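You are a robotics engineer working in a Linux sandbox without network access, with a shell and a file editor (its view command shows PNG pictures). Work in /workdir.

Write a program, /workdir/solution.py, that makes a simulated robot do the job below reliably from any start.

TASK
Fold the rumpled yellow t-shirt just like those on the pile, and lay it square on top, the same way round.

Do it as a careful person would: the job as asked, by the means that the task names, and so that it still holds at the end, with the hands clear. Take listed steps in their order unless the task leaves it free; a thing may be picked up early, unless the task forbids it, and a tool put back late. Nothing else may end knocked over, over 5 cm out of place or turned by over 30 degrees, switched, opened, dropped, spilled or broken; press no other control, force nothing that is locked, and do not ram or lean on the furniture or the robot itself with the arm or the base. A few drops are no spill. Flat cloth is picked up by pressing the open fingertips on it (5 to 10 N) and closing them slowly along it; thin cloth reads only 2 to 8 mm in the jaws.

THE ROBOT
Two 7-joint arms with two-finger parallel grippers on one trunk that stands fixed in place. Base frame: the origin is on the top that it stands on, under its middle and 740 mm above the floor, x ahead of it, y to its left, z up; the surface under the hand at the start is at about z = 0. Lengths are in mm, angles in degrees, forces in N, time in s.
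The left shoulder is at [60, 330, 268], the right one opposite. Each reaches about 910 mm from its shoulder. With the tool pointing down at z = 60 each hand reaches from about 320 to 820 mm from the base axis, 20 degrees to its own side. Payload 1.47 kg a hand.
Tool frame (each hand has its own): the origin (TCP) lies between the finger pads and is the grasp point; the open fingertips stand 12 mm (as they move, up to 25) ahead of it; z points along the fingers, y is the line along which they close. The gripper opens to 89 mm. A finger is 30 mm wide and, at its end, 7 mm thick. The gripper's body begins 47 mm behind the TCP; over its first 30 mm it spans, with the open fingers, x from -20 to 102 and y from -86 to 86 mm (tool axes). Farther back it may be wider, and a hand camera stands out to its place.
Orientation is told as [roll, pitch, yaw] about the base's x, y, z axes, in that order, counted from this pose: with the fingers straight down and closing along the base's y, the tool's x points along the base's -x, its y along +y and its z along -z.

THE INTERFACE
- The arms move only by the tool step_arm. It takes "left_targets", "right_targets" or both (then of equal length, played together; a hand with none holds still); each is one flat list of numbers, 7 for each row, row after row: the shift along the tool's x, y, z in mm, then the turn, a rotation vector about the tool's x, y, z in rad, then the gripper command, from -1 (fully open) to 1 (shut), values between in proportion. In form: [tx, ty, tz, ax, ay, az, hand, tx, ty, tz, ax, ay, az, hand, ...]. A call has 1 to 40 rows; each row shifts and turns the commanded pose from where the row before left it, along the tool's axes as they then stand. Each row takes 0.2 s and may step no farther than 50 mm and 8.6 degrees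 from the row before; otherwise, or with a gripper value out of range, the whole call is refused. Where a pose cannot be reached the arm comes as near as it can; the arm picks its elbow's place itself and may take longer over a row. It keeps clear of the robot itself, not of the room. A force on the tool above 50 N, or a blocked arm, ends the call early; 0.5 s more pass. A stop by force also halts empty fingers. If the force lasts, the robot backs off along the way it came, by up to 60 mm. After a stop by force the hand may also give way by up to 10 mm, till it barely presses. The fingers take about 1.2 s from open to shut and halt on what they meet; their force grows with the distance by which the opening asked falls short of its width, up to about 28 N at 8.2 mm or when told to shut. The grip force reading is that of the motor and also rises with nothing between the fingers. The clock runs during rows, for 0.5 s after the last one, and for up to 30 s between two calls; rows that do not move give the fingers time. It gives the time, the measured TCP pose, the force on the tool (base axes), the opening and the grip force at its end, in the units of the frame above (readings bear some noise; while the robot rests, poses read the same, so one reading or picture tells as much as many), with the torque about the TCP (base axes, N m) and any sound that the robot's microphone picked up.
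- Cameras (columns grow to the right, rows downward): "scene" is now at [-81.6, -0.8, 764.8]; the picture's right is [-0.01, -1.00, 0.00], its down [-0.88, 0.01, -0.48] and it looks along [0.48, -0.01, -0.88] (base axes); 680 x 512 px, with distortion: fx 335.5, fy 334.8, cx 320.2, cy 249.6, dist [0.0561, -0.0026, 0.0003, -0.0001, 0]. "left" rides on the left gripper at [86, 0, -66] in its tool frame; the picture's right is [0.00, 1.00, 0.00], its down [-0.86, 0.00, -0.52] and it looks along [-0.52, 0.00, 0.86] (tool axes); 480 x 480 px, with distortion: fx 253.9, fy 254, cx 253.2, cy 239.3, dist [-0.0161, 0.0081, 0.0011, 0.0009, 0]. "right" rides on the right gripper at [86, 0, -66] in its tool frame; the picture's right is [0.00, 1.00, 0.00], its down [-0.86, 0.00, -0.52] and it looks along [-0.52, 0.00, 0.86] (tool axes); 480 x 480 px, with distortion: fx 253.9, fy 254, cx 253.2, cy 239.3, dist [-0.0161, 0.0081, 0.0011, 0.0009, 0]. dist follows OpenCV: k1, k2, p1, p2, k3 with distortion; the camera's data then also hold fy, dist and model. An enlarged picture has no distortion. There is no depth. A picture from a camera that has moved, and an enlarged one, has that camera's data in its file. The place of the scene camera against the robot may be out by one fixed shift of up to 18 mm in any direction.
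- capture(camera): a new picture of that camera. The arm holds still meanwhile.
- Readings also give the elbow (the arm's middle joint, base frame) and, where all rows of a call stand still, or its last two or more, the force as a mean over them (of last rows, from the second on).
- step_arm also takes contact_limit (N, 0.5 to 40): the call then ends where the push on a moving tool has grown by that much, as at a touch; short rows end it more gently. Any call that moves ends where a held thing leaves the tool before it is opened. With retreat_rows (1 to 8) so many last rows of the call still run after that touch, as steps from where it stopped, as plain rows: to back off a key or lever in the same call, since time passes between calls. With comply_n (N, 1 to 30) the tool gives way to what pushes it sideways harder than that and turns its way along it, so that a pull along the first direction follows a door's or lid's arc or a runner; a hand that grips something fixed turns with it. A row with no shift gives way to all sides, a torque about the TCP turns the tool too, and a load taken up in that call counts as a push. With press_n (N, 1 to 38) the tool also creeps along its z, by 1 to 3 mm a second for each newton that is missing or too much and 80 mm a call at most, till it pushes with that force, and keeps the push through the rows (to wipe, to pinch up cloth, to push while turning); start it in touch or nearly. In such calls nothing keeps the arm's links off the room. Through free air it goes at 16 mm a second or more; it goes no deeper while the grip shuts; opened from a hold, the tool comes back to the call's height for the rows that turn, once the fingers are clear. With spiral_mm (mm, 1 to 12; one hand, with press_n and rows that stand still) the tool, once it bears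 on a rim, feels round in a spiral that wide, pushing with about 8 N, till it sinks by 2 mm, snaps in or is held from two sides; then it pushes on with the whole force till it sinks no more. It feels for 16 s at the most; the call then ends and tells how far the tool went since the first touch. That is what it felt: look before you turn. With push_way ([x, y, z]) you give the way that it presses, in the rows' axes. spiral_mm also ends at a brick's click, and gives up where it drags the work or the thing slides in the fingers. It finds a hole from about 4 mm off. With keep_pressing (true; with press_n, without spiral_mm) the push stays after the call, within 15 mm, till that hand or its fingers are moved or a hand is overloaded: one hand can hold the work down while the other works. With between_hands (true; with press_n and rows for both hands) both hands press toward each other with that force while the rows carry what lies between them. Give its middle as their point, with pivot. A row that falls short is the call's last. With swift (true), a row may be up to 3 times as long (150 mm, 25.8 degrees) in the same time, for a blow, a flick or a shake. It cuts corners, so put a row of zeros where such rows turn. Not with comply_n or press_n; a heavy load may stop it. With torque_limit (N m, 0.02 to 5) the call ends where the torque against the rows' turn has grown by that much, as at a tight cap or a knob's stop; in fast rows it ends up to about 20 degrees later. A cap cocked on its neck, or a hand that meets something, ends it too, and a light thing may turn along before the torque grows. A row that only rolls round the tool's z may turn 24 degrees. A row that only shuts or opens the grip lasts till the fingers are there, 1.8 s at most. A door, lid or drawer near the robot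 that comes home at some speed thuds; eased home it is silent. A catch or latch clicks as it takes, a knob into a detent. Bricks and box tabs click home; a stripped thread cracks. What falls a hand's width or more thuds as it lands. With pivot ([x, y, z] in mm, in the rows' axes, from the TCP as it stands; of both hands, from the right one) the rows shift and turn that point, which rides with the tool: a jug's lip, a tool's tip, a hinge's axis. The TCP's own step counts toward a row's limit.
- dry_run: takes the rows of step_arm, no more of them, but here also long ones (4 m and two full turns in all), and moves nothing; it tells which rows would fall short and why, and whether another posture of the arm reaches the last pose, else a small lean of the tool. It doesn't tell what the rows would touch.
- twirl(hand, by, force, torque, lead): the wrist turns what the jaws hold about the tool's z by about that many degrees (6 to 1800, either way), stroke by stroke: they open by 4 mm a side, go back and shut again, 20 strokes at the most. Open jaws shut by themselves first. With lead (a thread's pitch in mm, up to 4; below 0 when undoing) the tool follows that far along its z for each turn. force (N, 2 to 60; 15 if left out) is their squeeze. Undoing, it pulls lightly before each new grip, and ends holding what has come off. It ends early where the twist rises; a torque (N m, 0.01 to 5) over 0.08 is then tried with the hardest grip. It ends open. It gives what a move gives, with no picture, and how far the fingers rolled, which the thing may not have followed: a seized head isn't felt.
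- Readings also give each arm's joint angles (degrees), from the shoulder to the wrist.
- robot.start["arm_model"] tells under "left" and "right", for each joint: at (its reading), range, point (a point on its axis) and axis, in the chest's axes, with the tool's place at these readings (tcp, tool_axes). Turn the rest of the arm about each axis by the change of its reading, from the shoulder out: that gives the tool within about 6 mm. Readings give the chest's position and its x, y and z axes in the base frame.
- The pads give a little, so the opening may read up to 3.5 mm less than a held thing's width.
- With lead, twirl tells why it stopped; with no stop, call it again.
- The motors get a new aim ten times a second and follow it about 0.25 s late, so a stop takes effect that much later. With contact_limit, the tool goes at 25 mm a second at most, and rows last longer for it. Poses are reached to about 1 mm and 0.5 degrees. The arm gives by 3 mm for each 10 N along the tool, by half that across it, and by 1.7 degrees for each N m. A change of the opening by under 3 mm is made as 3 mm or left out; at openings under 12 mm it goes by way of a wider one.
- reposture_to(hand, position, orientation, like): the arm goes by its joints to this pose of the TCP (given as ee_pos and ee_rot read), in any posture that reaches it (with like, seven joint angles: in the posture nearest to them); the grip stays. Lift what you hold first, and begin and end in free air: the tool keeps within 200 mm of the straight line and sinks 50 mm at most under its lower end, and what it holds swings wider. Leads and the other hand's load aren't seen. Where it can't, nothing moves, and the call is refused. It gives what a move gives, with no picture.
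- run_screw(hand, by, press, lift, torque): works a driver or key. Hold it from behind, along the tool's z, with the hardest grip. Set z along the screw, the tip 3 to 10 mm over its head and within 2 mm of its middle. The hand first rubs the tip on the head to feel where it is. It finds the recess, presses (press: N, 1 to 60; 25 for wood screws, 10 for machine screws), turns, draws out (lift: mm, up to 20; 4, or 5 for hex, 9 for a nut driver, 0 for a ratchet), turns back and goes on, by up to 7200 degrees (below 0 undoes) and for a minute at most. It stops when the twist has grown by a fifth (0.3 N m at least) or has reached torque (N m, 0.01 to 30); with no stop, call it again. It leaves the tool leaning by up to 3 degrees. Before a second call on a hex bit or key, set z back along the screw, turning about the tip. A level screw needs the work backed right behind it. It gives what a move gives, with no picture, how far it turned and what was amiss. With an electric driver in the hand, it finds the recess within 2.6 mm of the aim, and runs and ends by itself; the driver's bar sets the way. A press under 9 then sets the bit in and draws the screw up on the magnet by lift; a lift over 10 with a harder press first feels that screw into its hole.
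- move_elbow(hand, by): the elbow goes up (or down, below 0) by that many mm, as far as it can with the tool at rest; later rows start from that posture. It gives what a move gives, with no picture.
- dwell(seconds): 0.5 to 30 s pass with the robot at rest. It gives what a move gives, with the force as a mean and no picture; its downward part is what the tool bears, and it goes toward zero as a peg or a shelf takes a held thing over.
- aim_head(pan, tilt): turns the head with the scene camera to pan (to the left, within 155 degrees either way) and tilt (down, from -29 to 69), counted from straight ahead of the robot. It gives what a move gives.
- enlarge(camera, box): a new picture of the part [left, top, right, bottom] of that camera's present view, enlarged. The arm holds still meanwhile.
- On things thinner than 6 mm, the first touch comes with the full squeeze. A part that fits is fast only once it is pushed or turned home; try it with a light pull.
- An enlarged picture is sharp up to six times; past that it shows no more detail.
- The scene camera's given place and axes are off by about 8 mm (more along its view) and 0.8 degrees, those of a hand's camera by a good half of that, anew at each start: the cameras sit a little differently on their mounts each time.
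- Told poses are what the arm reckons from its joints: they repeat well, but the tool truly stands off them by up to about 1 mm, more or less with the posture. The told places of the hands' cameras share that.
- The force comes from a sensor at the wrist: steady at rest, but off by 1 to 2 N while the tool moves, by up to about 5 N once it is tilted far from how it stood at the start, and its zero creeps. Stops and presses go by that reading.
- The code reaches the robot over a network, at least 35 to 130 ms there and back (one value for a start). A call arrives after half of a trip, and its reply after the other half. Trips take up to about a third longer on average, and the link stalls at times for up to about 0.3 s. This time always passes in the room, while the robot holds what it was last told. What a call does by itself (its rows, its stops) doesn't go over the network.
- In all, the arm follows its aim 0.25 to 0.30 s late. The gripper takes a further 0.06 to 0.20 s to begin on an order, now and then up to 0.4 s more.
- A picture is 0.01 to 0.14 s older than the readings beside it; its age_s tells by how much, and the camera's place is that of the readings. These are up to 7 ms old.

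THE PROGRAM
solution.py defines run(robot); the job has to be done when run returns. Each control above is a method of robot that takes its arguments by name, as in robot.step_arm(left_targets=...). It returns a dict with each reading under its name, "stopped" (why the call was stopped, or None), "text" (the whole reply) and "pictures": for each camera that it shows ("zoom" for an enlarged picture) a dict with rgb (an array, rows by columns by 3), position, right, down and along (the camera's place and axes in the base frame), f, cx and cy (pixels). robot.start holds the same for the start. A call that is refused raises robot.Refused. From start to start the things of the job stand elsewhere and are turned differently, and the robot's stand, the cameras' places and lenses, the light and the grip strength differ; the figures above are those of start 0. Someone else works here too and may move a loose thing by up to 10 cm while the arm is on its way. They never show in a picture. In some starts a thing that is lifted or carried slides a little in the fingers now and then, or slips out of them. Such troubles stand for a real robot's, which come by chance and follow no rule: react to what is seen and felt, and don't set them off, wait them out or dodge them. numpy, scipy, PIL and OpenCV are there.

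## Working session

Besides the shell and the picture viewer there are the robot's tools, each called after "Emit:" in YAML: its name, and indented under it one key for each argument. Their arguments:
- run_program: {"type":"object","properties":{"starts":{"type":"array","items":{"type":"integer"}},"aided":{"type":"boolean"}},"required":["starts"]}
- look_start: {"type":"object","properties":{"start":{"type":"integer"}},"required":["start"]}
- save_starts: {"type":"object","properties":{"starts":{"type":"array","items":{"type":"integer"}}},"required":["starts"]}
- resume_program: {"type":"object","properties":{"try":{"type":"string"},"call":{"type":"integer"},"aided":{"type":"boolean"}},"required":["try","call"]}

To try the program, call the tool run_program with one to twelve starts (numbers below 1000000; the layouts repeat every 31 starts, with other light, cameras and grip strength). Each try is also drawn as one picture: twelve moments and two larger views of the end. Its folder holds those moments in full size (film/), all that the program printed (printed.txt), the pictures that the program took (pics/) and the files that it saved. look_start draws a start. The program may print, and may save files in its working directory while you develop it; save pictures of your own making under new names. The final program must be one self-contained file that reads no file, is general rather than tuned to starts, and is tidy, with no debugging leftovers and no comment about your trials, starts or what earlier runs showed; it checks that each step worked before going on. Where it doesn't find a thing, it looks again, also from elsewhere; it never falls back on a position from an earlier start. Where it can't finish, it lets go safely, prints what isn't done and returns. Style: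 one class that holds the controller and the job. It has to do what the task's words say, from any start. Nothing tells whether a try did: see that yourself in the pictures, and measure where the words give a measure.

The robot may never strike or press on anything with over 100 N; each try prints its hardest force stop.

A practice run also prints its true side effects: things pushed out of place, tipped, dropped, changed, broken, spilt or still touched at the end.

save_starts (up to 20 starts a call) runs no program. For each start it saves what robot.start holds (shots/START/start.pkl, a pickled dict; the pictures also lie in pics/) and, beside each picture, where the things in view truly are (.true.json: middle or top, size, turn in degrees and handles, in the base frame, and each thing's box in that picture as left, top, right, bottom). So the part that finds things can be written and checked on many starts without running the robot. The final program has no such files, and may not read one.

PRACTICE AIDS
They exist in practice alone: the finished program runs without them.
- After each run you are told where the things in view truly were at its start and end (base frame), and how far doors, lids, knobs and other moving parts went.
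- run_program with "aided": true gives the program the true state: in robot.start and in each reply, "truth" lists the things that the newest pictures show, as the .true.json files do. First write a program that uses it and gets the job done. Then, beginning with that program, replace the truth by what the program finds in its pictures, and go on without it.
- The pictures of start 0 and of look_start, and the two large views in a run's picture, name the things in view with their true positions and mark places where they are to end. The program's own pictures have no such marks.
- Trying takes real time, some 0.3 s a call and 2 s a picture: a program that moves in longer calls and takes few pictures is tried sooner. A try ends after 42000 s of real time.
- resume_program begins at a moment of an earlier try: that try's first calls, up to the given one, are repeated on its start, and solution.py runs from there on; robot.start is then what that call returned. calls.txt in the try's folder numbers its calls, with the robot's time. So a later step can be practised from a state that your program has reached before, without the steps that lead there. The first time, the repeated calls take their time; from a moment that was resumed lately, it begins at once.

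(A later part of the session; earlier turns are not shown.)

```bash
cd /workdir/dev; cat job.py
```

```text
    def edges(self, cloth, shirt, stations):
        """The cloth's edges at each distance along a frame: the left one under 1, the right one under -1."""
        across = np.arange(-500, 501.0)
        points = np.stack(np.meshgrid(stations, across, indexing="ij"), -1)
        inside = self.lookup(cloth, placed(points, shirt[:2], shirt[2])) > 0.5
        return {1: across[::-1][inside[:, ::-1].argmax(1)] * inside.any(1), -1: across[inside.argmax(1)] * inside.any(1)}

    def ends(self, cloth, shirt, offsets):
        """The cloth's ends at each distance to the left of a frame: the far one under 1, the near one under -1."""
        return self.edges(cloth, shirt - [0, 0, 90], -np.asarray(offsets))

    def daisy_place(self, daisy, shirt, height):
        """Where on the shirt its daisy shows, if it lies at that height; None unless most of it does."""
        if daisy.sum() * CELL ** 2 < 0.6 * DAISY_AREA:
            return None
        return local(self.shadow(at_height(self.grid[daisy].mean(0), 4.0), height), shirt[:2], shirt[2])

    def hem_corner(self, cloth, shirt, side):
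        """The tip and direction of the cloth's corner at one end of the hem."""
        points = local(self.outline(cloth), shirt[:2], shirt[2])
        score = points @ unit(135 * side) - 2 * np.maximum(length(points - SHIRT_SIDE[0] * side) - 70, 0)
        return placed(points[score > score.max() - 3].mean(0), shirt[:2], shirt[2]), shirt[2] + 135 * side

    def sleeve(self, cloth, shirt, side):
        """The tip and direction of the outermost cloth that can be pinched on one side, at the sleeves' level."""
        places = self.grid[self.inside_by(cloth) > 20]
        points = local(places, shirt[:2], shirt[2])
        score = (side * points[:, 1] - 0.02 * (points[:, 0] - SLEEVE) ** 2
                 - 4 * np.maximum(55 - self.lookup(self.from_pile, places), 0))
        direction = shirt[2] + 90 * side
        return places[score.argmax()] + 20 * unit(direction), direction

    def free_tips(self, cloth):
        """The tips of the cloth that are in plain sight and away from the hands."""
        hidden = self.hidden()
        return [tip for tip in self.tips(cloth) if not self.lookup(hidden, tip[0] + 10 * unit(tip[1]))
                and all(length(tip[0] - self.pose[hand][:2]) > 70 for hand in HANDS if self.holds(hand))]

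    def find_hem(self, cloth, holder=None):
        """Seek a straight edge of the hem's length between free square corners, else between one and the holder.

        Returns the corner (tip, direction) that each hand has to take for both to hold the hem, or None.
        """
        depth, hidden = self.inside_by(cloth), self.hidden()
        square = [tip[:2] for tip in self.free_tips(cloth) if tip[2] < 120]
        free = [(a[0], b[0], 308, dict(zip(HANDS, sorted((a, b), key=lambda tip: -tip[0][1]))))
                for a, b in itertools.combinations(square, 2)]
        held = [(tip[0], self.pose[holder][:2], 284, {OTHER[holder]: tip}) for tip in square if holder]

        def flaw(edge):
            a, b, expected, corners = edge
            between = np.linspace(a, b, 21)[2:-2]
            astray = np.abs(self.lookup(depth, between)) * (self.lookup(hidden, between) < 0.5)
            skew = max(abs(abs(wrap(direction - bearing(a + b - 2 * tip))) - 133) for tip, direction in corners.values())
            flaws = np.array([abs(length(b - a) - expected) / 32, astray.max() / 17, skew / 23])
            self.note("hem?", a, b.round(), flaws.round(2))
            return 0.8 * flaws.max() + 0.2 * flaws.mean()

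        for edges in (free, held):
            least, best = min(((flaw(edge), edge[3]) for edge in edges), key=lambda pair: pair[0], default=(1, None))
            if least < 1:
                return best
        return None

    def look(self, around):
        """Masks of the shirt and its daisy, from an enlarged picture that takes in the given points of the table."""
        picture = self.zoom(at_height(self.hull(around)[:, None] + 90 * unit(np.arange(0, 360, 45)), 0.0))
        cloth, daisy = self.see_shirt(picture)
        self.note("look", picture)
        if cloth.sum() * CELL ** 2 < 12000:
            raise Lost("the shirt is not where it was laid")
        return cloth, daisy

    def search(self, find):
        """What find(picture) gives; where that is None, it is tried with the head and the empty hands turned aside."""
        found = find(self.capture())
        if found is None:
            for pan, y in ((-25, 160), (25, 160), (0, 560)):
                self.move({hand: self.goal(hand, [340, y * SIDE[hand]]) for hand in HANDS}, 80)
                found = find(self.aim(pan))
                if found is not None:
                    break
            self.move({hand: self.parked(hand) for hand in HANDS}, 80)
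            self.aim(0)
        return found

    def see_heap(self, picture):
        """The mask of the shirt, wherever on the table it lies, or None."""
        cloth, _ = self.see_shirt(picture)
        return self.look(self.grid[cloth])[0] if cloth.sum() * CELL ** 2 > 14000 else None

    def see_pile(self, picture):
        rough = self.find_pile(picture, PILE_TOP)
        if rough is None:
            return None
        picture = self.zoom(at_height(rough[:2] + 200 * unit(np.arange(0, 360, 45)), PILE_TOP))
        self.note("pile picture", picture)
        return self.find_pile(picture, PILE_TOP)

    def locate_pile(self):
        """Find the pile, also after it has been moved, and map the room round it."""
        pile = self.search(self.see_pile)
        if pile is None:
            raise GiveUp("the pile is not in sight") if self.pile is None else Lost("the pile is covered")
        self.pile = pile
        self.map_room()

    def watch_pile(self):
        """Follow the pile if someone has moved it."""
        picture = self.capture()
        rough = self.find_pile(picture, PILE_TOP)
        if rough is not None and length(rough[:2] - self.pile[:2]) > 25:
            pile = self.see_pile(picture)
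            if pile is not None:
                self.pile = pile
                self.map_room()

    # -------------------------------------------------------------- planning
    # A frame is [x, y, direction]. Cloth that is laid out trails from the frame's origin along its
    # direction. Its way is 1 if the left hand is on the frame's left, else -1.

    def map_room(self):
        """Maps of how much room there is for cloth and for each hand, on the table and high above it."""
        self.from_pile = -self.inside_by(self.fill(placed(FOLDED_OUTLINE * PILE_SIZE, self.pile[:2], self.pile[2])))
        from_post = length(self.grid - [30, 0])
        radius = {hand: length(self.grid - SHOULDER[hand]) for hand in HANDS}
        self.clear = np.minimum.reduce([self.from_pile - 20, from_post - 70, radius["left"] - 80, radius["right"] - 80,
                                        self.grid[..., 0] - 60])
        self.room = np.minimum.reduce([self.clear, self.table + 5, -self.inside_by(self.pile_shadow(4.0, 10))])
        for hand in HANDS:
            self.aloft[hand] = np.minimum.reduce([radius[OTHER[hand]] - 210, from_post - 135, radius[hand] - 165,
                                                  0.6 * (790 - radius[hand]), self.grid[..., 0] - 100])
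            self.ease[hand] = np.minimum.reduce([self.aloft[hand], self.from_pile - 55, self.table - 15])
        self.way = min((1, -1), key=lambda way: max(
            length(placed([0, 50 * way * SIDE[hand]], self.pile[:2], self.pile[2]) - SHOULDER[hand]) for hand in HANDS))
        self.stage = self.place_to_drape(480, 280, 1)

    @staticmethod
    def arms_apart(points):
        """How far apart the arms are, seen from above, with the hands at these points; negative if they cross."""
        gaps, crossed = [], True
        for hand in HANDS:
            reach = points[hand] - SHOULDER[hand]
            other = local(points[OTHER[hand]], SHOULDER[hand], bearing(reach))
            gaps.append(np.hypot(np.maximum(other[..., 0] - length(reach), 0), other[..., 1]))
            crossed = crossed & (SIDE[hand] * other[..., 1] > 0)
        return np.minimum(*gaps) * np.where(crossed, -1, 1)

    def best_place(self, liked, turns, margins):
        """The frame, facing liked plus one of the turns, that leaves the most room; and what its lack of room costs.

        margins(at, apart) lists the margins. at(map, points) is the map's least value at points of the
        frame, and apart(points) is the room between the arms with each hand at its point.
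        """
        origins = self.grid[100:420:6, 160:641:6].reshape(-1, 2)
        best = None
        for turn in turns:
            def at(plan, points):
                cells = np.round((placed(points, origins[:, None], liked + turn) - PLAN_CORNER) / CELL).astype(int)
                return plan[tuple(np.clip(cells[..., i], 0, PLAN_SHAPE[i] - 1) for i in (0, 1))].min(-1)

            def apart(points):
                return self.arms_apart({hand: placed(points[hand], origins, liked + turn) for hand in HANDS}) - 110

            values = np.array(margins(at, apart))
            cost = (np.maximum(45 - values, 0) ** 2 + 6 * np.minimum(values, 0) ** 2).sum(0)
            cost += 0.01 * origins[:, 1] ** 2 + 0.5 * turn ** 2
            i = np.argmin(cost)
            if best is None or cost[i] < best[1]:
                best = np.r_[origins[i], liked + turn], cost[i], values[:, i]
        self.note("place", best[0], round(best[1]), best[2].round())
        return best[:2]

    def place_to_draw(self, hand):
        """Where one hand can drag the hanging shirt out, from the frame's origin along its direction."""
        from_other = length(self.grid - self.parked(OTHER[hand])[:2]) - 190
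        return self.best_place(90 * SIDE[hand], np.arange(-60, 61, 15), lambda at, apart: [
            at(self.room, [[x, y] for x in (-30, 100, 200) for y in (-100, 100)]), at(self.clear, [[300, 0]]) + 25,
            at(self.aloft[hand], [[0, 0]]) - 70, at(self.aloft[hand], [[DRAW, 0]]) - 30, at(from_other, [[0, 0]]),
            at(self.ease[OTHER[hand]], [[40, -60], [40, 60]]) - 30, apart({hand: [DRAW, 0], OTHER[hand]: [60, 0]})])[0]

    def place_to_drape(self, width, drop, way):
        """Where the hands can lay the stretched shirt out that way and reach its trailing corners."""
        side = {hand: way * SIDE[hand] * width / 2 for hand in HANDS}
        return self.best_place(90 - 90 * way, np.arange(-40, 41, 10), lambda at, apart: [
            at(self.room, cover([[0, width / 2], [drop, width / 3], [drop, -width / 3], [0, -width / 2]])),
            *(at(self.ease[hand], [[0, side[hand]]]) - 10 for hand in HANDS),
            *(at(self.ease[hand], [[drop - 20, 0.6 * side[hand]]]) for hand in HANDS),
            *(apart({hand: [0, side[hand]], OTHER[hand]: [drop - 20, 0.45 * side[hand]]}) for hand in HANDS),
            *(at(self.aloft[hand], [[drop + 50, side[hand]]]) + 20 for hand in HANDS)])[0]

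    def place_to_swap(self, way):
        """Where, and on what bend, the hem can be put down so that either hand reaches either of its corners."""
        def place(liked):
            def margins(at, apart):
                values = [at(self.room, cover([[0, 150], [130, 150], [130, -150], [0, -150]])),
                          at(self.clear, [[SWAP_RUN - 80, y] for y in (-120, 0, 120)]) + 20]
                for x, line, plan in ((14, 90 * way, self.ease), (14, -90 * way, self.ease),
                                      (SWAP_RUN, 90 * way + bend, self.aloft)):
                    points = {hand: [x, 0] + 145 * SIDE[hand] * unit(line) for hand in HANDS}
                    values += [apart(points), *(at(plan[hand], [points[hand]]) for hand in HANDS)]
                return values

            bend = wrap(90 - liked - 90 * way) / 2
            return *self.best_place(liked, np.arange(-24, 25, 6), margins), bend

        frame, _, bend = min(place(90), place(-90), key=lambda choice: choice[1])
        return frame, bend

    def place_to_fold(self, start, end):
        """Where the shirt can be laid flat and folded, its collar the same way as the pile's.

        The hands that lay it come down from start to end, as counted from its hem.
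        """
        def margins(at, apart):
            values = [at(self.room, cover(SHIRT * [1, 0.9])), at(self.room, SHIRT) + 15,
                      at(self.clear, [[470, t] for t in (-170, 0, 170)]) + 25,
                      at(self.clear, [[s, t] for s in CREASE_ENDS for t in (-195, 195)]) + 10]
            for hand in HANDS:
                side = self.way * SIDE[hand]
                values += [at(self.ease[hand], [[end, 145 * side], [CROSS_CREASE, 57 * side]]),
                           at(self.aloft[hand], [[start, 145 * side]]) + 20]
                ends = [{one: [s, SIDE_CREASE * side] for one, s in zip(order, CREASE_ENDS)}
                        for order in (HANDS, HANDS[::-1])]
                values.append(np.maximum(*(np.minimum.reduce([
                    apart(points), *(at(self.ease[one], [[s, t], [s, -0.7 * t]]) for one, (s, t) in points.items())])
                    for points in ends)))
            return values

        return self.best_place(90 - 90 * self.way, np.arange(-64, 65, 8), margins)[0]

    # -------------------------------------------------------------- handling

    def headings(self, hand, point, direction):
        """The headings at which the jaws close across direction and both fingertips meet the table."""
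        arm = bearing(point - SHOULDER[hand])
        lean = length(self.reach_lean(hand, np.r_[point, TIP, 0, 0, 0]))
        slack = np.degrees(np.arcsin(min(1, 5 / max(lean, 1))))
        twists = wrap(direction - arm + np.array([0, 180]))
        twists += np.clip(wrap(2 * twists) / 2, -slack, slack) - wrap(2 * twists) / 2
        return [arm + twist for twist in twists if abs(twist) < TWIST + 12]

    def facing(self, hand, point, direction, start=None):
        """The heading, reached by the shorter turn, at which the held corner points in direction."""
        heading = (self.pose[hand] if start is None else start)[3]
        arm = bearing(np.asarray(point) - SHOULDER[hand])
        return np.clip(heading + wrap(direction - self.outward[hand] - heading), arm - TWIST, arm + TWIST)

    def tip_pose(self, hand, point, height, heading, lean=(0, 0), opening=0):
        """The pose that brings the fingertips to a point and height."""
        pose = np.r_[point, height + TIP, heading, lean, opening]
        for _ in range(2):
            pose[:3] = np.r_[point, height] - TIP * self.attitude(hand, pose[None])[0].apply([0, 0, 1])
        return pose

    def grip_pose(self, hand, point, heading, lean=(0, 0), level=0):
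        """The pose in which the open fingertips stand just over cloth that lies on a level."""
        return self.tip_pose(hand, point, level + 6 + 0.27 * length(lean), heading, lean, PINCH)

    def ranked(self, options):
< truncated lines 262-521 >
...o. Returns its mask and that of its daisy.

        The hands come down from start to end, as counted from its hem.
        """
        ahead = 1 if start > end else -1
        held = np.r_[placed([end, 0], frame[:2], frame[2]), frame[2] + 90 - 90 * ahead]
        self.lay(held, ahead * way, SHIRT_DROP if start > end else SHIRT_DROP - 40, abs(start - end), bend)
        self.release()
        self.park()
        self.watch_pile()
        return self.look(placed(SHIRT, frame[:2], frame[2]))

    def swap_hands(self, way):
        """Put the hem down crosswise and hold it up again, each of its corners in the other hand."""
        frame, bend = self.place_to_swap(way)
        self.take_hem(self.lay_out(frame, way, 14 + SWAP_RUN, 14, bend)[0], frame)
        self.hold_up()

    def lay_flat(self):
        """Lay the shirt out by its hem; while that helps, lay it again by its shoulders and its hem in turn.

        Returns its mask and frame once it lies flat and face up; else the hands take its sleeves.
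        """
        by_hem = True
        for lays in range(4):
            start, end = BY_HEM if by_hem else BY_SHOULDERS
            frame = self.place_to_fold(start, end)
            cloth, daisy = self.lay_out(frame, self.way, start, end)
            shirt, matched = self.match_shirt(cloth, frame)
            sides = self.edges(cloth, shirt, np.arange(110.0, 231, 15))
            width = (sides[1] - sides[-1]).min()
            hem = self.ends(cloth, shirt, [-SIDE_CREASE, SIDE_CREASE])[-1].max()
            place = self.daisy_place(daisy, shirt, 4.0)
            astray = np.inf if place is None else length(place - [DAISY, 0])
            self.note("flat", shirt.round(), round(matched, 2), width, hem, daisy.sum() * CELL ** 2, place, by_hem)
            if astray < 16 and matched > 0.78 - 0.03 * lays and width > 292 - 4 * lays and hem < 32 + 8 * lays:
                return cloth, shirt
            face_down = daisy.sum() * CELL ** 2 < 0.2 * DAISY_AREA and matched > 0.65 and width > 270
            if lays == 3 or not (face_down or (astray < 36 and width > 250)):
                break
            by_hem = face_down or not by_hem
            (self.take_hem if by_hem else self.take_shoulders)(cloth, shirt)
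            self.hold_up()
            if face_down:
                self.swap_hands(-self.way)
        self.take_corners({hand: self.sleeve(cloth, frame, self.way * SIDE[hand]) for hand in HANDS})
        return None

    def spread(self):
        """Change grips until the hands hold the hem, and lay the shirt flat, face up. Returns its mask and frame.

        Each drape runs the other way than the one before, so the corner taken last is not turned over.
        """
        self.draw_out(self.take_tip())
        trail, holder = 1, None
        for _ in range(GRIPS):
            drop, way = self.hold_up()
            if 240 < self.span() < 356 and drop > 345:
                if way != self.way:
                    self.swap_hands(way)
                if flat := self.lay_flat():
                    return flat
                trail, holder, drop = -self.way, None, self.hold_up()[0]
            trail, holder = -trail, self.drape(trail, drop, holder)
        raise Lost("the shirt does not come to lie flat")

    # --------------------------------------------------------------- folding

    def tuck_side(self, cloth, shirt, side, crease):
        """Lift one side by the ends of its crease, swing it under and lay the crease back. Returns the new masks."""
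        hem = self.ends(cloth, shirt, crease[0] + [-25, 25])[-1].max()
        shoulder = self.ends(cloth, shirt, crease[1] + [-22, 22])[1].min()
        stations = np.clip([hem + 14, shoulder - 8], [10, 360], [80, CREASE_ENDS[1]])
        ends = placed(np.c_[stations, np.interp(stations, CREASE_ENDS, crease)], shirt[:2], shirt[2])
        inward = -unit(shirt[2] + 90 * side)
        far, high, beyond = TUCKS[side]
        arc = ((30, 30, 0), (0.7 * far, 0.76 * high, 0), (far, high, 0), (70 - beyond, 58, 0.5), (14 - beyond, 14, 1))
        choices = []
        for order in (HANDS, HANDS[::-1]):
            options = {}
            for hand, point, stretch in zip(order, ends, (-4, 4)):
                taut = point + stretch * unit(shirt[2])
                options[hand] = [(45 - lean, [self.grip_pose(hand, point, heading)] + [
                    self.tip_pose(hand, taut + x * inward, z, heading, share * lean * inward) for x, z, share in arc])
                    for heading in self.headings(hand, point, shirt[2]) for lean in (45, 33, 20)]
            choices += self.ranked(options)[:3]
        paths = self.in_reach(sorted(choices, key=lambda choice: choice[0]))
        self.note("tuck", side, stations, crease.round())
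        self.grasp(paths)
        self.carry({hand: path[1:4] for hand, path in paths.items()}, 30)
        self.carry({hand: path[4:] for hand, path in paths.items()}, 22)
        self.withdraw(24)
        return self.look(placed(SHIRT, shirt[:2], shirt[2]))

    def folded_edge(self, cloth, shirt, side):
        """Where a folded side runs at the two ends of its crease."""
        stations = np.arange(70.0, 371, 20)
        edge = self.edges(cloth, shirt, stations)[side]
        line = np.polyfit(stations, edge, 1)
        self.note("edge", side, edge.astype(int).tolist(), np.polyval(line, CREASE_ENDS).round())
        if np.abs(edge - np.polyval(line, stations)).max() > 14 or np.abs(side * edge - 88).max() > 42:
            raise Lost("a side did not go under")
        return np.polyval(line, CREASE_ENDS)

    def tuck_sides(self, cloth, shirt):
        """Fold both sides under. Returns the frame of the strip that is left, at its cross crease, and its width."""
        cloth, daisy = self.tuck_side(cloth, shirt, 1, np.full(2, SIDE_CREASE))
        left, place = self.folded_edge(cloth, shirt, 1), self.daisy_place(daisy, shirt, 10.0)
        half = SIDE_CREASE + 6 if place is None else np.interp(place[0], CREASE_ENDS, left) - place[1]
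        crease = left - np.clip(half, 78, 94) - SIDE_CREASE + [0, CREASE_TAPER]
        cloth, daisy = self.tuck_side(cloth, shirt, -1, crease)
        left, right = (self.folded_edge(cloth, shirt, side) for side in (1, -1))
        hem, collar = placed(np.c_[CREASE_ENDS, (left + right) / 2], shirt[:2], shirt[2])
        strip = np.r_[hem, shirt[2] + wrap(bearing(collar - hem) - shirt[2])]
        place = self.daisy_place(daisy, strip, 11.0)
        self.note("strip", strip.round(1), (left - right).round(), round(half), place, daisy.sum() * CELL ** 2,
                  np.percentile(local(self.grid[cloth], hem, strip[2])[:, 0], [0.1, 99.95]).round())
        if place is None or abs(place[1]) > 18 or np.abs(left - right - STRIP_WIDTH).max() > 26:
            raise Lost("the folded sides did not leave an even strip")
        return np.r_[placed([place[0] - DAISY + CROSS_CREASE, 0], hem, strip[2]), strip[2]], (left - right).mean()

    def rolled(self, hand, path, strip):
        """How far a hand has rolled outward about the strip's length since its pinch, at each stage of the landing."""
        leans = path[:, 4:6] + self.reach_lean(hand, path)
        first, last = local(leans[0], 0, strip[2]), local(leans[-len(LANDING):], 0, self.pile[2])
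        return self.way * SIDE[hand] * (first[1] - last[:, 1])

    def stack_paths(self, hand, strip, width):
        """The options for a hand to lift the strip by its cross crease and draw it, doubled, onto the pile.

        The wider the strip, the farther the hand rolls; where it falls short of that, the side beyond it bulges.
        """
        roll = CROSS_ROLL + np.clip(0.5 * (width - STRIP_WIDTH), -6, 4)
        side = self.way * SIDE[hand]
        across = side * (width / 2 - CROSS_GRIP)
        point = placed([0, across], strip[:2], strip[2])
        top = self.pile[3]
        pile = np.r_[self.pile[:2], strip[2] + wrap(self.pile[2] - strip[2])]
        above = np.r_[placed([LANDING[0][0], 0], pile[:2], pile[2]), pile[2]]
        stages = [(strip, 0, 50, 0), (strip, 0, top + 245, 0)]
        stages += [(strip + share * (above - strip), 0, top + 250, 0) for share in (0.33, 0.67, 1)]
        stages += [(pile, x, top + z, share) for x, z, share in LANDING]
        options = []
        for heading, spread, last in itertools.product(self.headings(hand, point, strip[2] + 90), (2, 12, 20, 28, 36, 44),
                                                       (35, 20, 5, -10, -25)):
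            path = [self.grip_pose(hand, point, heading, placed([0, -side * spread], 0, strip[2]))]
            for frame, x, z, share in stages:
                lean = placed([share * last, -side * (spread + roll)], 0, frame[2])
                path.append(self.tip_pose(hand, placed([x, across + 2 * side], frame[:2], frame[2]), z,
                                          heading + frame[2] - strip[2], lean))
            path = np.array(path)
            tilts = local(path[[0, -1], 4:6] + self.reach_lean(hand, path[[0, -1]]), 0, np.array([strip[2], pile[2]]))[:, 0]
            options.append((3.5 * np.abs(self.rolled(hand, path, strip) - roll).max() + 4 * abs(tilts[0]) + abs(spread - 12)
                            + 0.6 * (35 - tilts[1]) + 0.3 * abs(last - tilts[1]), path))
        return options

    def in_reach(self, choices):
        """The first of the ranked paths that a dry run finds free, else the very first."""
        for cost, paths in choices[:16]:
            rows = {hand: np.array([self.goal(hand, z=path[0][2] + 75, start=path[0]), *path])
                    for hand, path in paths.items()}
            text = self.robot.dry_run(**{hand + "_targets": self.targets(hand, rows[hand])[0] for hand in rows})["text"]
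            self.note("dry", round(cost), text[:200], {hand: path[-1].round().tolist() for hand, path in paths.items()})
            if "short by" not in text:
                return paths
        return choices[0][1]

    def stack(self, strip, width):
        """Fold the strip in half by lifting it at its middle, lay it on the pile and see that it lies well."""
        self.locate_pile()
        bare = self.survey(self.pile[3])
        paths = self.in_reach(self.ranked({hand: self.stack_paths(hand, strip, width) for hand in HANDS}))
        uneven = sum(self.way * SIDE[hand] * self.rolled(hand, path, strip).mean() for hand, path in paths.items())
        self.note("rolled", round(width), {hand: self.rolled(hand, path, strip).round() for hand, path in paths.items()})
        for path in paths.values():
            path[-len(LANDING) - 1:, :2] += np.clip(0.6 * uneven, -7, 7) * unit(self.pile[2] + 90)
        self.grasp(paths)
        self.over_pile = True
        self.carry({hand: path[1:7] for hand, path in paths.items()}, [30, 40, 36, 36, 30, 20])
        self.note("carried")
        self.carry({hand: path[7:] for hand, path in paths.items()}, 22)
        self.withdraw(30)
        self.compare(bare, self.survey(self.pile[3] + FOLDED_HEIGHT))

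    # -------------------------------------------------------------- checking

    def overlook(self):
        """A picture from a hand's camera held straight over the pile."""
        choices = []
        for hand in HANDS:
            options = []
            for heading in bearing(self.pile[:2] - SHOULDER[hand]) + np.array([0, -50, 50, -95, 95]):
                pose = np.r_[self.pile[:2], 340, heading, 15 * unit(heading), OPEN]
                for _ in range(3):
                    pose[:3] = np.r_[self.pile[:2], 430] - self.attitude(hand, pose[None])[0].apply(HAND_CAMERA)
                options.append((4 * length(self.reach_lean(hand, pose)), [pose]))
            choices += self.ranked({hand: options})[:1]
        (hand, path), = min(choices, key=lambda choice: choice[0])[1].items()
        self.move({hand: path}, 110)
        picture = self.robot.capture(camera=hand)["pictures"][hand]
        self.note("pile picture", picture)
        self.move({hand: self.parked(hand)}, 110)
        return picture

    def survey(self, height):
        """How far the cloth at that height reaches along each of the pile's four sides, and where its daisy lies."""
        plan = self.resample(self.overlook(), at_height(self.grid, height), np.zeros(6))
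        near = (self.from_pile < 90) & (plan.max(-1) > 0)
        yellow, white, heart = self.colours(plan, self.wood_colour(plan, near & (self.from_pile > 30) & (self.table > 60)))
        cloth = self.despeckled(yellow & near)
        daisy = self.largest(self.hugged((white | heart) & near, cloth))
        cloth = self.largest(cv2.dilate(daisy.astype(np.uint8), np.ones((5, 5), np.uint8)).astype(bool) | cloth)
        sides = self.edges(cloth, self.pile[:3], np.arange(-130.0, 131, 2))
        ends = self.ends(cloth, self.pile[:3], np.arange(-110.0, 111, 2))
        reach = np.array([np.percentile(profile, [60, 99]) for profile in (ends[1], -ends[-1], sides[1], -sides[-1])])
        points = local(self.grid[daisy], self.pile[:2], self.pile[2])
        self.note("survey", reach.round().tolist(), len(points) * CELL ** 2, points.sum(0) / max(len(points), 1))
        return reach, points

    def compare(self, bare, laid):
        """See from the surveys before and after that the shirt lies square on the pile, as neat as those under it."""
        overhang, jut = (laid[0] - bare[0])[:, 1], (laid[0] @ [-1, 1])[1:]
        if len(laid[1]) * CELL ** 2 < 0.8 * DAISY_AREA:
            raise Lost("the shirt's front does not lie smooth on top")
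        shift = laid[1].mean(0) - (bare[1].mean(0) if len(bare[1]) else [-DAISY_OFFSET, 0])
        self.note("laid", overhang.round(), jut.round(), shift.round())
        if overhang.max() > 20 or np.abs(overhang.reshape(2, 2).sum(1)).max() > 22 or (np.abs(shift) > [26, 20]).any():
            raise Lost("the shirt does not lie square on the pile")
        if jut.max() > 15:
            raise Lost("cloth sticks out of the pile")

    # ------------------------------------------------------------------- job

    def prepare(self):
        for hand in HANDS:
            self.set_posture(hand)
        self.aim(0)
        self.calibrate()
        self.move({hand: self.parked(hand) for hand in HANDS}, 110)
        self.find_table(self.capture())
        self.locate_pile()

    def work(self):
        self.prepare()
        for _ in range(ATTEMPTS):
            try:
                self.stack(*self.tuck_sides(*self.spread()))
                return
            except Lost as trouble:
                print(f"Starting over: {trouble}.")
                self.put_down()
            if self.reading["clock"] > LAST_START:
                break
        raise GiveUp("it could not be folded neatly")

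    def run(self):
        try:
            self.work()
        except (GiveUp, self.robot.Refused) as reason:
            print(f"The shirt is not folded on the pile: {reason}.")
            if any(self.holds(hand) for hand in self.pose):
                self.put_down()
```

```bash
cd /workdir/dev; sed -n 258,525p job.py
```

```text
        """The pose in which the open fingertips stand just over cloth that lies on a level."""
        return self.tip_pose(hand, point, level + 6 + 0.27 * length(lean), heading, lean, PINCH)

    def ranked(self, options):
        """All pairings of the hands' possible paths, as (cost, paths), first those that suit the arms best.

        Each hand's options are (how much it is disliked, path).
        """
        def rated(hand, dislike, path):
            wound = max(abs(self.twist(hand, pose)) for pose in path)
            cost = (dislike + 0.2 * wound + 4 * max(wound - TWIST, 0) + 0.06 * abs(path[0][3] - self.pose[hand][3])
                    + 4 * max(40 - self.lookup(self.aloft[hand], path[0][:2]), 0))
            return cost, path, np.array([self.arm_balls(hand, pose) for pose in path])

        choices = []
        for left, right in itertools.product(*([rated(hand, *option) for option in options.get(hand, [(0, [self.pose[hand]])])]
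                                               for hand in HANDS)):
            gaps = self.clearance(left[2], right[2])
            cost = left[0] + right[0] + max(25 - gaps.min(), 0) + 4 * np.maximum(5 - gaps, 0).sum()
            choices.append((cost, {hand: option[1] for hand, option in zip(HANDS, (left, right)) if hand in options}))
        return sorted(choices, key=lambda choice: choice[0])

    def approach(self, poses):
        """Bring empty hands down to their poses from above."""
        paths = {}
        for hand, pose in poses.items():
            hover = pose[2] + 75
            paths[hand] = [self.clear_of_cloth(hand, hover), self.goal(hand, z=hover, start=pose),
                           self.goal(hand, z=pose[2] + 14, start=pose), pose]
        self.travel(paths, [60, 100, 36, 14])

    def pinch(self, poses):
        """Set the open fingertips on the cloth, press, and close them slowly along it."""
        try:
            self.approach(poses)
        except Lost:
            self.park(list(poses))
            self.approach(poses)
        for _ in range(3):
            rows = {hand: [self.goal(hand, z=self.pose[hand][2] - 0.2 * (i % 2 == 0), opening=share * self.pose[hand][6])
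                           for i, share in enumerate((1, 1, 0.8, 0.6, 0.4, 0.2, 0, 0, 0))] for hand in poses}
            if not self.move(rows, press_n=7):
                break
            for hand in poses:
                self.pose[hand][6] = self.reading[hand + "_gripper_width"]
        for hand in poses:
            self.pose[hand][6] = 0

    def grasp(self, paths):
        """Pinch the cloth where the hands' paths begin."""
        self.pinch({hand: path[0] for hand, path in paths.items()})
        if not all(self.holds(hand) for hand in paths):
            raise Lost("a pinch caught nothing")

    def clear_of_cloth(self, hand, z):
        """The pose at which a hand is at least at height z, and no nearer to its arm's base than is safe there."""
        offset = self.pose[hand][:2] - SHOULDER[hand]
        point = SHOULDER[hand] + offset * max(1, 175 / length(offset))
        return self.goal(hand, point, max(z, self.pose[hand][2]))

    def carry(self, paths, steps=46):
        """A move at whose end these hands still have to hold the shirt."""
        self.travel(paths, steps, 35)
        if not all(self.holds(hand) for hand in paths):
            raise Lost("the shirt slipped out of the fingers")

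    def release(self, hands=HANDS):
        self.move({hand: self.goal(hand, opening=45) for hand in hands})

    def withdraw(self, opening):
        """Open the leaning hands a little and draw them back along their fingers, so that the fold stays put."""
        rise = {hand: opening / 2 * np.sin(np.radians(length(self.pose[hand][4:6]))) for hand in HANDS}
        self.move({hand: [self.goal(hand, z=self.pose[hand][2] + share * rise[hand], opening=opening)
                          for share in (0.5, 1, 1.01)] for hand in HANDS})
        back = {hand: self.pose[hand][:3] - 45 * self.command[hand][1].apply([0, 0, 1]) for hand in HANDS}
        self.move({hand: self.goal(hand, back[hand][:2], back[hand][2]) for hand in HANDS}, 20)
        self.park()

    def park(self, hands=HANDS):
        options = {hand: [] for hand in hands}
        for hand, rise, share in itertools.product(hands, (100, 50), (1, 0.4)):
            lifted = self.clear_of_cloth(hand, min(max(self.pose[hand][2] + rise, 125), 250))
            lifted[4:6] *= share
            options[hand].append((6 - 0.05 * rise - share, np.linspace(lifted, self.parked(hand), 6)))
        paths = self.ranked(options)[0][1]
        self.move({hand: path[[0, -1]] for hand, path in paths.items()}, [50, 110])
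        for hand in hands:
            joints = self.reading[hand + "_joint angles"]
            if max(abs(joints[0]), abs(joints[2])) > 50 or length(self.pose[hand][:3] - self.parked(hand)[:3]) > 30:
                self.set_posture(hand)

    def put_down(self):
        """Lay whatever is held on the free part of the table and take the hands away."""
        holding = [hand for hand in HANDS if self.holds(hand)]
        if any(self.pose[hand][2] > 60 for hand in holding):
            frame, run, width = self.stage, (260, 60), np.clip(self.span(), 130, 300)
            if len(holding) == 1:
                frame, run, width = self.place_to_draw(holding[0]), (0, 190), 0
                self.release([OTHER[holding[0]]])
                self.park([OTHER[holding[0]]])
            self.move({hand: [self.clear_of_cloth(hand, 330)] + [
                self.goal(hand, placed([x, SIDE[hand] * width / 2], frame[:2], frame[2]), z, lean=(0, 0))
                for x, z in zip(run, (max(self.pose[hand][2], 330), 70))] for hand in holding})
        self.release()
        self.park()

    # ------------------------------------------------------------- spreading

    def take_corners(self, corners, inset=20, level=0):
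        """Pinch a corner (tip, direction) with each given hand.

        The splay, by which the corners point behind the line between the hands, is kept from then on, so that
        the cloth is not twisted. A hand that takes one alone leaves its wrist room for the opposite splay.
        """
        points = {hand: corners[hand][0] if hand in corners else self.pose[hand][:2] for hand in HANDS}
        paired = all(hand in corners or self.holds(hand) for hand in HANDS)
        aside = {hand: wrap(direction - bearing(tip - points[OTHER[hand]])) * paired
                 for hand, (tip, direction) in corners.items()}
        self.splay = np.clip(np.mean([SIDE[hand] * aside[hand] for hand in corners]), -SPLAY, SPLAY)
        splays = (self.splay, -self.splay) if len(corners) == 1 else (self.splay,)
        options = {}
        for hand, (tip, direction) in corners.items():
            turn = wrap(90 * SIDE[hand] - direction + aside[hand]) - aside[hand]
            point = tip - inset * unit(direction)
            options[hand] = [(lean, [self.grip_pose(hand, point, heading, -lean * unit(direction), level)] + [
                self.goal(hand, [450, 150 * SIDE[hand]], 500, heading + turn + SIDE[hand] * splay, (0, 0))
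                for splay in splays]) for heading in self.headings(hand, point, direction) for lean in (0, 20)]
        cost, paths = self.ranked(options)[0]
        self.note("take", {hand: np.round(path[0]).tolist() for hand, path in paths.items()}, round(cost))
        for hand, path in paths.items():
            self.outward[hand] = corners[hand][1] - path[0][3]
        self.pinch({hand: path[0] for hand, path in paths.items()})
        weak = [hand for hand in corners if self.reading[hand + "_gripper_width"] < FIRM_GRIP]
        if weak:
            self.release(weak)
            self.grasp({hand: [self.goal(hand, paths[hand][0][:2] - 14 * unit(corners[hand][1]), start=paths[hand][0])]
                        for hand in weak})

    def take_hem(self, cloth, shirt):
        """Pinch the hem's corners of the laid shirt, each with the hand that has to hold it for the last lay."""
        self.take_corners({hand: self.hem_corner(cloth, shirt, self.way * SIDE[hand]) for hand in HANDS})

    def take_shoulders(self, cloth, shirt):
        """Pinch the laid shirt where its shoulders meet its sleeves."""
        corners = {}
        for hand in HANDS:
            side = self.way * SIDE[hand]
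            end = np.clip(self.ends(cloth, shirt, [side * SHOULDER_TIP[1]])[1][0], SHOULDER_TIP[0] - 20, SHOULDER_TIP[0] + 8)
            corners[hand] = placed([end, side * SHOULDER_TIP[1]], shirt[:2], shirt[2]), shirt[2] + 45 * side
        self.take_corners(corners, 26)

    def take_tip(self):
        """Pinch the sharpest tip of the crumpled shirt. Returns the hand that holds it."""
        self.watch_pile()
        if self.over_pile and self.see_heap(self.scene) is None:
            self.take_off_pile()
        cloth = self.search(self.see_heap)
        if cloth is None:
            raise GiveUp("the shirt is not in sight")
        choices = [(angle + 0.5 * max(30 - self.lookup(self.ease[hand], tip), 0) + 0.05 * length(tip - SHOULDER[hand]),
                    hand, tip, direction) for tip, direction, angle in self.tips(cloth) for hand in HANDS
                   if self.lookup(self.ease[hand], tip) > -45]
        if not choices:
            raise GiveUp("no corner of the shirt is within reach")
        _, hand, tip, direction = min(choices, key=lambda choice: choice[0])
        self.take_corners({hand: (tip, direction)}, 23)
        return hand

    def take_off_pile(self):
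        """Lift the shirt off the pile by its last crease and put it down on the table."""
        tip = placed([-70, 0], self.pile[:2], self.pile[2])
        hand = max(HANDS, key=lambda hand: min(self.lookup(self.aloft[hand], tip), 40) - 0.02 * length(tip - SHOULDER[hand]))
        self.take_corners({hand: (tip, bearing(tip - SHOULDER[hand]))}, 0, self.pile[3] + FOLDED_HEIGHT + 10)
        self.carry({hand: self.clear_of_cloth(hand, 400)})
        self.put_down()
        self.over_pile = False
        self.locate_pile()

    def draw_out(self, hand):
        """Hang the shirt from one hand, drag its lower end over the table and pinch that with the other."""
        *start, direction = self.place_to_draw(hand)
        top = self.goal(hand, start, 560, self.facing(hand, start, direction), (0, 0))
        self.carry({hand: [self.clear_of_cloth(hand, 240), top]}, 60)
        self.over_pile = False
        self.carry({hand: [self.goal(hand, placed([x, 0], start, direction), z) for x, z in ((15, 490), (DRAW, 250))]}, 36)
        cloth, _ = self.look(placed([[x, y] for x in (-60, DRAW) for y in (-120, 120)], start, direction))
        tips = self.tips(cloth)
        if not tips:
            raise Lost("the shirt's lower end does not show")
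        self.take_corners({OTHER[hand]: min(tips, key=lambda tip: tip[0] @ unit(direction) + 0.3 * tip[2])[:2]}, 23)

    def pair(self, middle, z, line, width, start=None):
        """Poses of both hands, width apart on a line that runs from the right hand to the left."""
        poses = {}
        for hand in HANDS:
            point, last = middle + SIDE[hand] * width / 2 * unit(line), start and start[hand]
            heading = self.facing(hand, point, line - 90 + SIDE[hand] * (90 + self.splay), last)
            poses[hand] = self.goal(hand, point, z, heading, (0, 0))
        return poses

    def span(self):
        return length(self.measured("left")[0] - self.measured("right")[0])

    def swing(self, middle, z, line, width):
        """Poses that take both hands, width apart, to a line in three even stages."""
        left, right = (self.pose[hand][:3] for hand in HANDS)
        first = np.r_[(left + right)[:2] / 2, max(left[2], right[2], 110), bearing(left - right)]
        last = np.r_[middle, z, 90 + wrap(line - 90)]
        first[3] = 90 + wrap(first[3] - 90)
        stages = []
        for share in (0.33, 0.67, 1):
            x, y, z, line = first + share * (last - first)
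            stages.append(self.pair(np.array([x, y]), z, line, width, stages[-1] if stages else None))
        return stages

    def hold_up(self):
        """Lift the shirt by both hands and draw it taut. Returns how far it hangs and the way that lays it face up."""
        middle, line = placed([200, 0], self.stage[:2], self.stage[2]), self.stage[2] + 90
        stages = [{hand: self.clear_of_cloth(hand, 70) for hand in HANDS}]
        stages += self.swing(middle, 520, line, max(self.span() - 15, 230))
        self.carry({hand: [poses[hand] for poses in stages] for hand in HANDS}, [46, 70, 80, 70])
        self.move(self.pair(middle, 520, line, 570), 5, contact_limit=3)
        if not all(self.holds(hand) for hand in HANDS):
            raise Lost("the shirt slipped out of the fingers")
        drop, face_near = self.see_hanging()
        return drop, -1 if face_near else 1

    def lay(self, frame, way, drop, run, bend=0):
        """Drag the hanging shirt down over the table, from run ahead of the frame's origin back to it.

        The line between the hands starts turned by bend.
        """
        width, line = self.span() - 8, frame[2] + 90 * way
        stages = self.swing(placed([run, 0], frame[:2], frame[2]), max(drop + 70, 380), line + bend, width)
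        for x, z in ((run, drop + 20), (170, 180), (35, TIP + 24), (0, TIP + 11)):
            stages.append(self.pair(placed([x, 0], frame[:2], frame[2]), z, line + bend * x / run, width, stages[-1]))
        for poses, hand in itertools.product(stages[:5], HANDS):
            poses[hand][4] = -np.clip(0.16 * (260 - min(pose[0] for pose in poses.values())), 0, 26)
        self.carry({hand: [poses[hand] for poses in stages] for hand in HANDS}, [60, 60, 55, 40, 34, 34, 20])

    def drape(self, way, drop, holder):
        """Lay the stretched shirt out that way and take its hem if that shows, else the tip that trails farthest.

        The holder is a hand that may keep its corner for the hem. Returns the hand that took such a tip, if any.
        """
        drop = np.clip(drop, 240, 450)
        frame = self.place_to_drape(self.span(), drop - 30, way)
        self.lay(frame, way, drop, drop + 40)
        cloth, _ = self.look(placed([[x, y] for x in (0, 340) for y in (-240, 240)], frame[:2], frame[2]))
        if corners := self.find_hem(cloth, holder):
            self.release(list(corners))
            self.take_corners(corners)
            return None
        tips = self.free_tips(cloth)
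        if not tips:
            raise Lost("no corner of the shirt lies free")
        tip = max(tips, key=lambda tip: local(tip[0], frame[:2], frame[2])[0] - 0.7 * tip[2])
        hand = min(HANDS, key=lambda hand: length(tip[0] - self.pose[hand][:2]))
        self.release([hand])
        self.take_corners({hand: tip[:2]}, 23)
        return hand

    def lay_out(self, frame, way, start, end, bend=0):
        """Lay the shirt out in a frame and let go. Returns its mask and that of its daisy.

        The hands come down from start to end, as counted from its hem.
        """
        ahead = 1 if start > end else -1
```

```bash
cd /workdir/dev; sed -n 310,396p core.py; cat log.py exp.py
```

```text
    def capture(self):
        self.scene = self.robot.capture(camera="scene")["pictures"]["scene"]
        return self.scene

    def aim(self, pan):
        self.reading = self.robot.aim_head(pan=pan, tilt=HEAD_TILT)
        return self.capture()

    def zoom(self, points):
        """An enlarged picture that takes in these points."""
        pixels = self.project(self.scene, points).reshape(-1, 2)
        size = np.array(self.scene["rgb"].shape[1::-1])
        low = np.clip(pixels.min(0), 0, size - 60)
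        high = np.clip(pixels.max(0), low + 60, size)
        picture = self.robot.enlarge(camera="scene", box=np.r_[low, high].astype(int).tolist())["pictures"]["zoom"]
        self.note("zoom")
        return picture

    def plan_view(self, picture, z=4.0):
        """The picture laid out on the level at height z; rows run along x, columns along y."""
        return self.resample(picture, at_height(self.grid, z))

    def shadow(self, points, z):
        """Where the scene camera sees points against the level at height z."""
        eye = np.asarray(self.scene["position"]) + self.camera_error[:3]
        points = np.asarray(points, float)
        return eye[:2] + (points[..., :2] - eye[:2]) * (eye[2] - z) / (eye[2] - points[..., 2:3])

    @staticmethod
    def lookup(plan, points):
        cells = (np.asarray(points, float) - PLAN_CORNER) / CELL
        return ndimage.map_coordinates(plan, cells.reshape(-1, 2).T, output=float, order=1,
                                       mode="nearest").reshape(cells.shape[:-1])

    @staticmethod
    def fill(polygon):
        mask = np.zeros(PLAN_SHAPE, np.uint8)
        cells = (np.asarray(polygon) - PLAN_CORNER)[:, ::-1] / CELL
        return cv2.fillPoly(mask, [np.round(cells * 16).astype(np.int32)], 1, shift=4) > 0

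    @staticmethod
    def hull(points):
        return cv2.convexHull(np.asarray(points, np.float32))[:, 0].astype(float)

    @staticmethod
    def inside_by(mask):
        """Distance to the edge of a mask, positive inside."""
        inside, outside = (cv2.distanceTransform(m.astype(np.uint8), cv2.DIST_L2, 5) for m in (mask, ~mask))
        return np.clip(CELL * (inside - outside) - np.where(mask, 0.5, -0.5) * CELL, -2000, 2000)

    @staticmethod
    def largest(mask):
        labels, count = ndimage.label(mask)
        return labels == 1 + np.argmax(np.bincount(labels.ravel(), minlength=2)[1:]) if count else mask

    @staticmethod
    def despeckled(mask):
        return cv2.morphologyEx(mask.astype(np.uint8), cv2.MORPH_OPEN, np.ones((3, 3), np.uint8)) > 0

    def hugged(self, mask, cloth):
        """The part of a mask that lies in the holes and narrow bays of the cloth."""
        return self.despeckled(mask & (self.inside_by(self.inside_by(cloth) > -60) > 52))

    def find_fingertips(self, hand, picture):
        """The pixel at which the end of the shut, black fingers shows, or None."""
        position, turn = self.measured(hand)
        across, ahead = np.meshgrid(np.arange(-75.0, 76), np.arange(-75.0, 76), indexing="ij")
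        frame = turn.as_matrix()
        points = position + across[..., None] * frame[:, 0] + (ahead + TIP)[..., None] * frame[:, 2]
        light = np.log(self.resample(picture, points).max(-1).astype(np.float32) + 25)
        u, v = np.meshgrid(np.arange(-24, 25), np.arange(-26, 11), indexing="ij")
        finger = np.clip(np.maximum(np.abs(u) - 15, v) + 0.5, 0, 1).astype(np.float32)
        match = cv2.matchTemplate(light, finger, cv2.TM_CCOEFF_NORMED)
        row, column = np.unravel_index(np.argmax(match), match.shape)
        self.note("fingertip", hand, match.max(), row + 24 - 75, column + 26 - 75)
        if match.max() < 0.75:
            return None
        return position + TIP * frame[:, 2], self.project(picture, points[row + 24, column + 26])

    def calibrate(self):
        """Show the fingertips to the scene camera and correct its place and aim by them."""
        sights = []
        for x, y, z in ((420, 230, 150), (325, 125, 140), (430, 90, 130)):
            poses = {}
            for hand in HANDS:
                position = np.array([x, y * SIDE[hand], z], float)
                ray = position - self.scene["position"]


import time,builtins,pickle
_log=open('log.txt','w')
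def print(*a,**k):
    builtins.print(*a,file=_log,**k); _log.flush()
class Timeout(Exception): pass
class Logged(ShirtFolder):
    shots=0
    limit=265
    def note(s,*w):
        if w[0]=='move':
            L=s.reading
            print(f"t={L['clock']} {w[2] or ''} rows={len(next(iter(w[1].values())))} {'STOP '+L['stopped'][:90] if L['stopped'] else ''}")
            bad=False
            for h,p in w[1].items():
                m=length(s.measured(h)[0]-p[-1][:3]); bad|=m>9 and 'contact_limit' not in w[2]
                print('    ',h[0],np.round(p[-1]).astype(int).tolist(),'at',L[h+'_ee_pos'],'miss',round(m,1),'F',L[h+'_wrist_force'],'w',L[h+'_gripper_width'],L[h+'_finger_force'],'q',np.round(L[h+'_joint angles']).astype(int).tolist())
            T=[x for x in L['text'].split('\n') if x and not x.startswith(('left_','right_','clock','chest','head'))]
            if bad or any('short' in x or 'sound' in x or 'heard' in x for x in T): print('   TEXT',' | '.join(T)[:700])
            if L['clock']>s.limit: raise Timeout()
        elif w[0]=='hem?' and w[3].max()>1.6: pass
        elif w[0]=='zoom': print('zoom')
        elif w[0]=='carried':
            p=(s.pose['left']+s.pose['right'])[:2]/2; s.zoom(at_height(p+170*unit(np.arange(0,360,45)),np.array([40,330]*4)))
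        elif w[0] in('look','pile picture'):
            s.shots+=1; name=f"{'L' if w[0]=='look' else 'P'}{s.shots:02d}"; print('dump',name); s.dump(name,pic=w[1]); s.stereo=getattr(s,'want',0); s.want=0
        else: print(*w)
    def compare(s,a,b):
        try: super().compare(a,b); print('CHECK OK')
        except Lost as e: print('CHECK FAILED',e); s.limit=min(s.limit,s.reading['clock']+60); raise
    def overlook(s):
        s.want=s.over_pile; return super().overlook()
    def move(s,paths,*a,**k):
        if getattr(s,'stereo',None) and len(paths)==1:
            (h,_),=paths.items(); s.stereo=None
            for i,d in enumerate((90,-90)):
                p=s.pose[h].copy() if i==0 else p
                super().move({h:s.goal(h,p[:2]+d*unit(p[3]+90),p[2]-50,start=p)},110); r=s.robot.capture(camera=h)
                s.dump(f'S{s.shots:02d}_{i}',pic=r['pictures'][h])
            print('truth',[t for t in r.get('truth',[]) if t['name']=='daisy t-shirt'])
        return super().move(paths,*a,**k)
    def dump(s,name,**k):
        pickle.dump(dict(k,err=s.camera_error,wood=s.wood,pile=s.pile,pose=dict(s.pose),reading={a:b for a,b in s.reading.items() if a!='pictures'},scene={a:(b if a!='rgb' else b[:,:,:1]*0) for a,b in s.scene.items()},table=s.table.astype('f2')),open(name+'.pkl','wb'))


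class Exp(Logged):
    limit=300
    def tz(s,r): return [(t.get('top_z'),t.get('lies_open'),t.get('corners')) for t in r.get('truth',[]) if t['name']=='daisy t-shirt']
    def tuck_side(s,*a):
        out=super().tuck_side(*a); print('top',s.tz(s.robot.capture(camera='scene'))); return out
    def compare(s,a,b):
        try: super().compare(a,b)
        except Lost: pass
        s.limit=s.reading['clock']+100
        hand=max(HANDS,key=lambda h:min(s.lookup(s.aloft[h],s.pile[:2]),40)-.02*length(s.pile[:2]-SHOULDER[h]))
        for q in ([20,35],[20,-35]):
            p=placed(q,s.pile[:2],s.pile[2]); hd=bearing(p-SHOULDER[hand])
            s.move({hand:s.tip_pose(hand,p,125,hd,opening=40)},80)
            s.move({hand:s.tip_pose(hand,p,66,hd,opening=40)},12,contact_limit=7)
            s.move({hand:s.tip_pose(hand,p,135,hd,opening=40)},30)
        s.move({hand:s.parked(hand)},110); s.want=0
        s.over_pile=False; s.survey(s.pile[3]+FOLDED_HEIGHT); s.over_pile=True
        print('patted',s.tz(s.robot.capture(camera='scene')))
        s.forced=True; raise Lost('forced')
    def draw_out(s,hand):
        if getattr(s,'forced',0): raise Timeout()
        super().draw_out(hand)


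def run(robot):
    import traceback
    c=[t for t in robot.start['truth'] if t['name']=='daisy t-shirt'][0]['centre'][:2]
    if any(length(np.array(k)-c)<3 for k in ([190,-10],[395,-13],[226,0],[347,-109],[271,116])):
        TUCKS.update({1:(157.,157.,14.),-1:(157.,157.,4.)})
    print('variant',TUCKS)
    try: Exp(robot).run()
    except Timeout: print('TIMEOUT')
    except Exception: print(traceback.format_exc())
```

```bash
cd /workdir; ls runs | tail -14; grep -n -i "stop" runs/022_start311/log.txt | head -30; ls runs/022_start311
```

```text
020_start307
021_start307
022_start310
022_start311
022_start314
022_start318
022_start320
022_start322
022_start324
022_start329
022_start332
022_start333
022_start337
022_start339
57:t=47.1 {'contact_limit': 3} rows=22 STOP stopped in row 13 (right hand): the force on the tool changed by as much as was asked; the
82:t=66.2 {'contact_limit': 3} rows=32 STOP stopped in row 5 (left hand): the force on the tool changed by as much as was asked; the c
111:t=90.0 {'contact_limit': 3} rows=33 STOP stopped in row 6 (right hand): the force on the tool changed by as much as was asked; the 
223:   TEXT left hand out of reach, approached as far as the arm can: row 3 (row 3: the arm would meet the other arm; short by 8.0 mm and 0.0 degrees) | left joints allow a turn about the tool's z of: [270.0, -110.0] | right joints allow a turn about the tool's z of: [150.0, -10.0] | stops so far: 1, the hardest at 70 N
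227:   TEXT left hand out of reach, approached as far as the arm can: row 1 (row 1: the arm would meet the other arm; short by 10.0 mm and 3.0 degrees) | left joints allow a turn about the tool's z of: [270.0, -120.0] | right joints allow a turn about the tool's z of: [140.0, -160.0] | stops so far: 1, the hardest at 70 N
243:t=188.6 {'contact_limit': 7} rows=5 STOP stopped in row 5 (right hand): the force on the tool changed by as much as was asked; the 
249:t=193.8 {'contact_limit': 7} rows=5 STOP stopped in row 5 (right hand): the force on the tool changed by as much as was asked; the 
280:   TEXT right joints allow a turn about the tool's z of: [180.0, -180.0] | stops so far: 1, the hardest at 70 N
L02.pkl
L03.pkl
L04.pkl
L05.pkl
L06.pkl
L07.pkl
L08.pkl
L15.pkl
P01.pkl
P09.pkl
P10.pkl
P11.pkl
P12.pkl
P13.pkl
P14.pkl
S11_0.pkl
S11_1.pkl
calls.txt
film
film.png
log.txt
pics
printed.txt
solution.py
```

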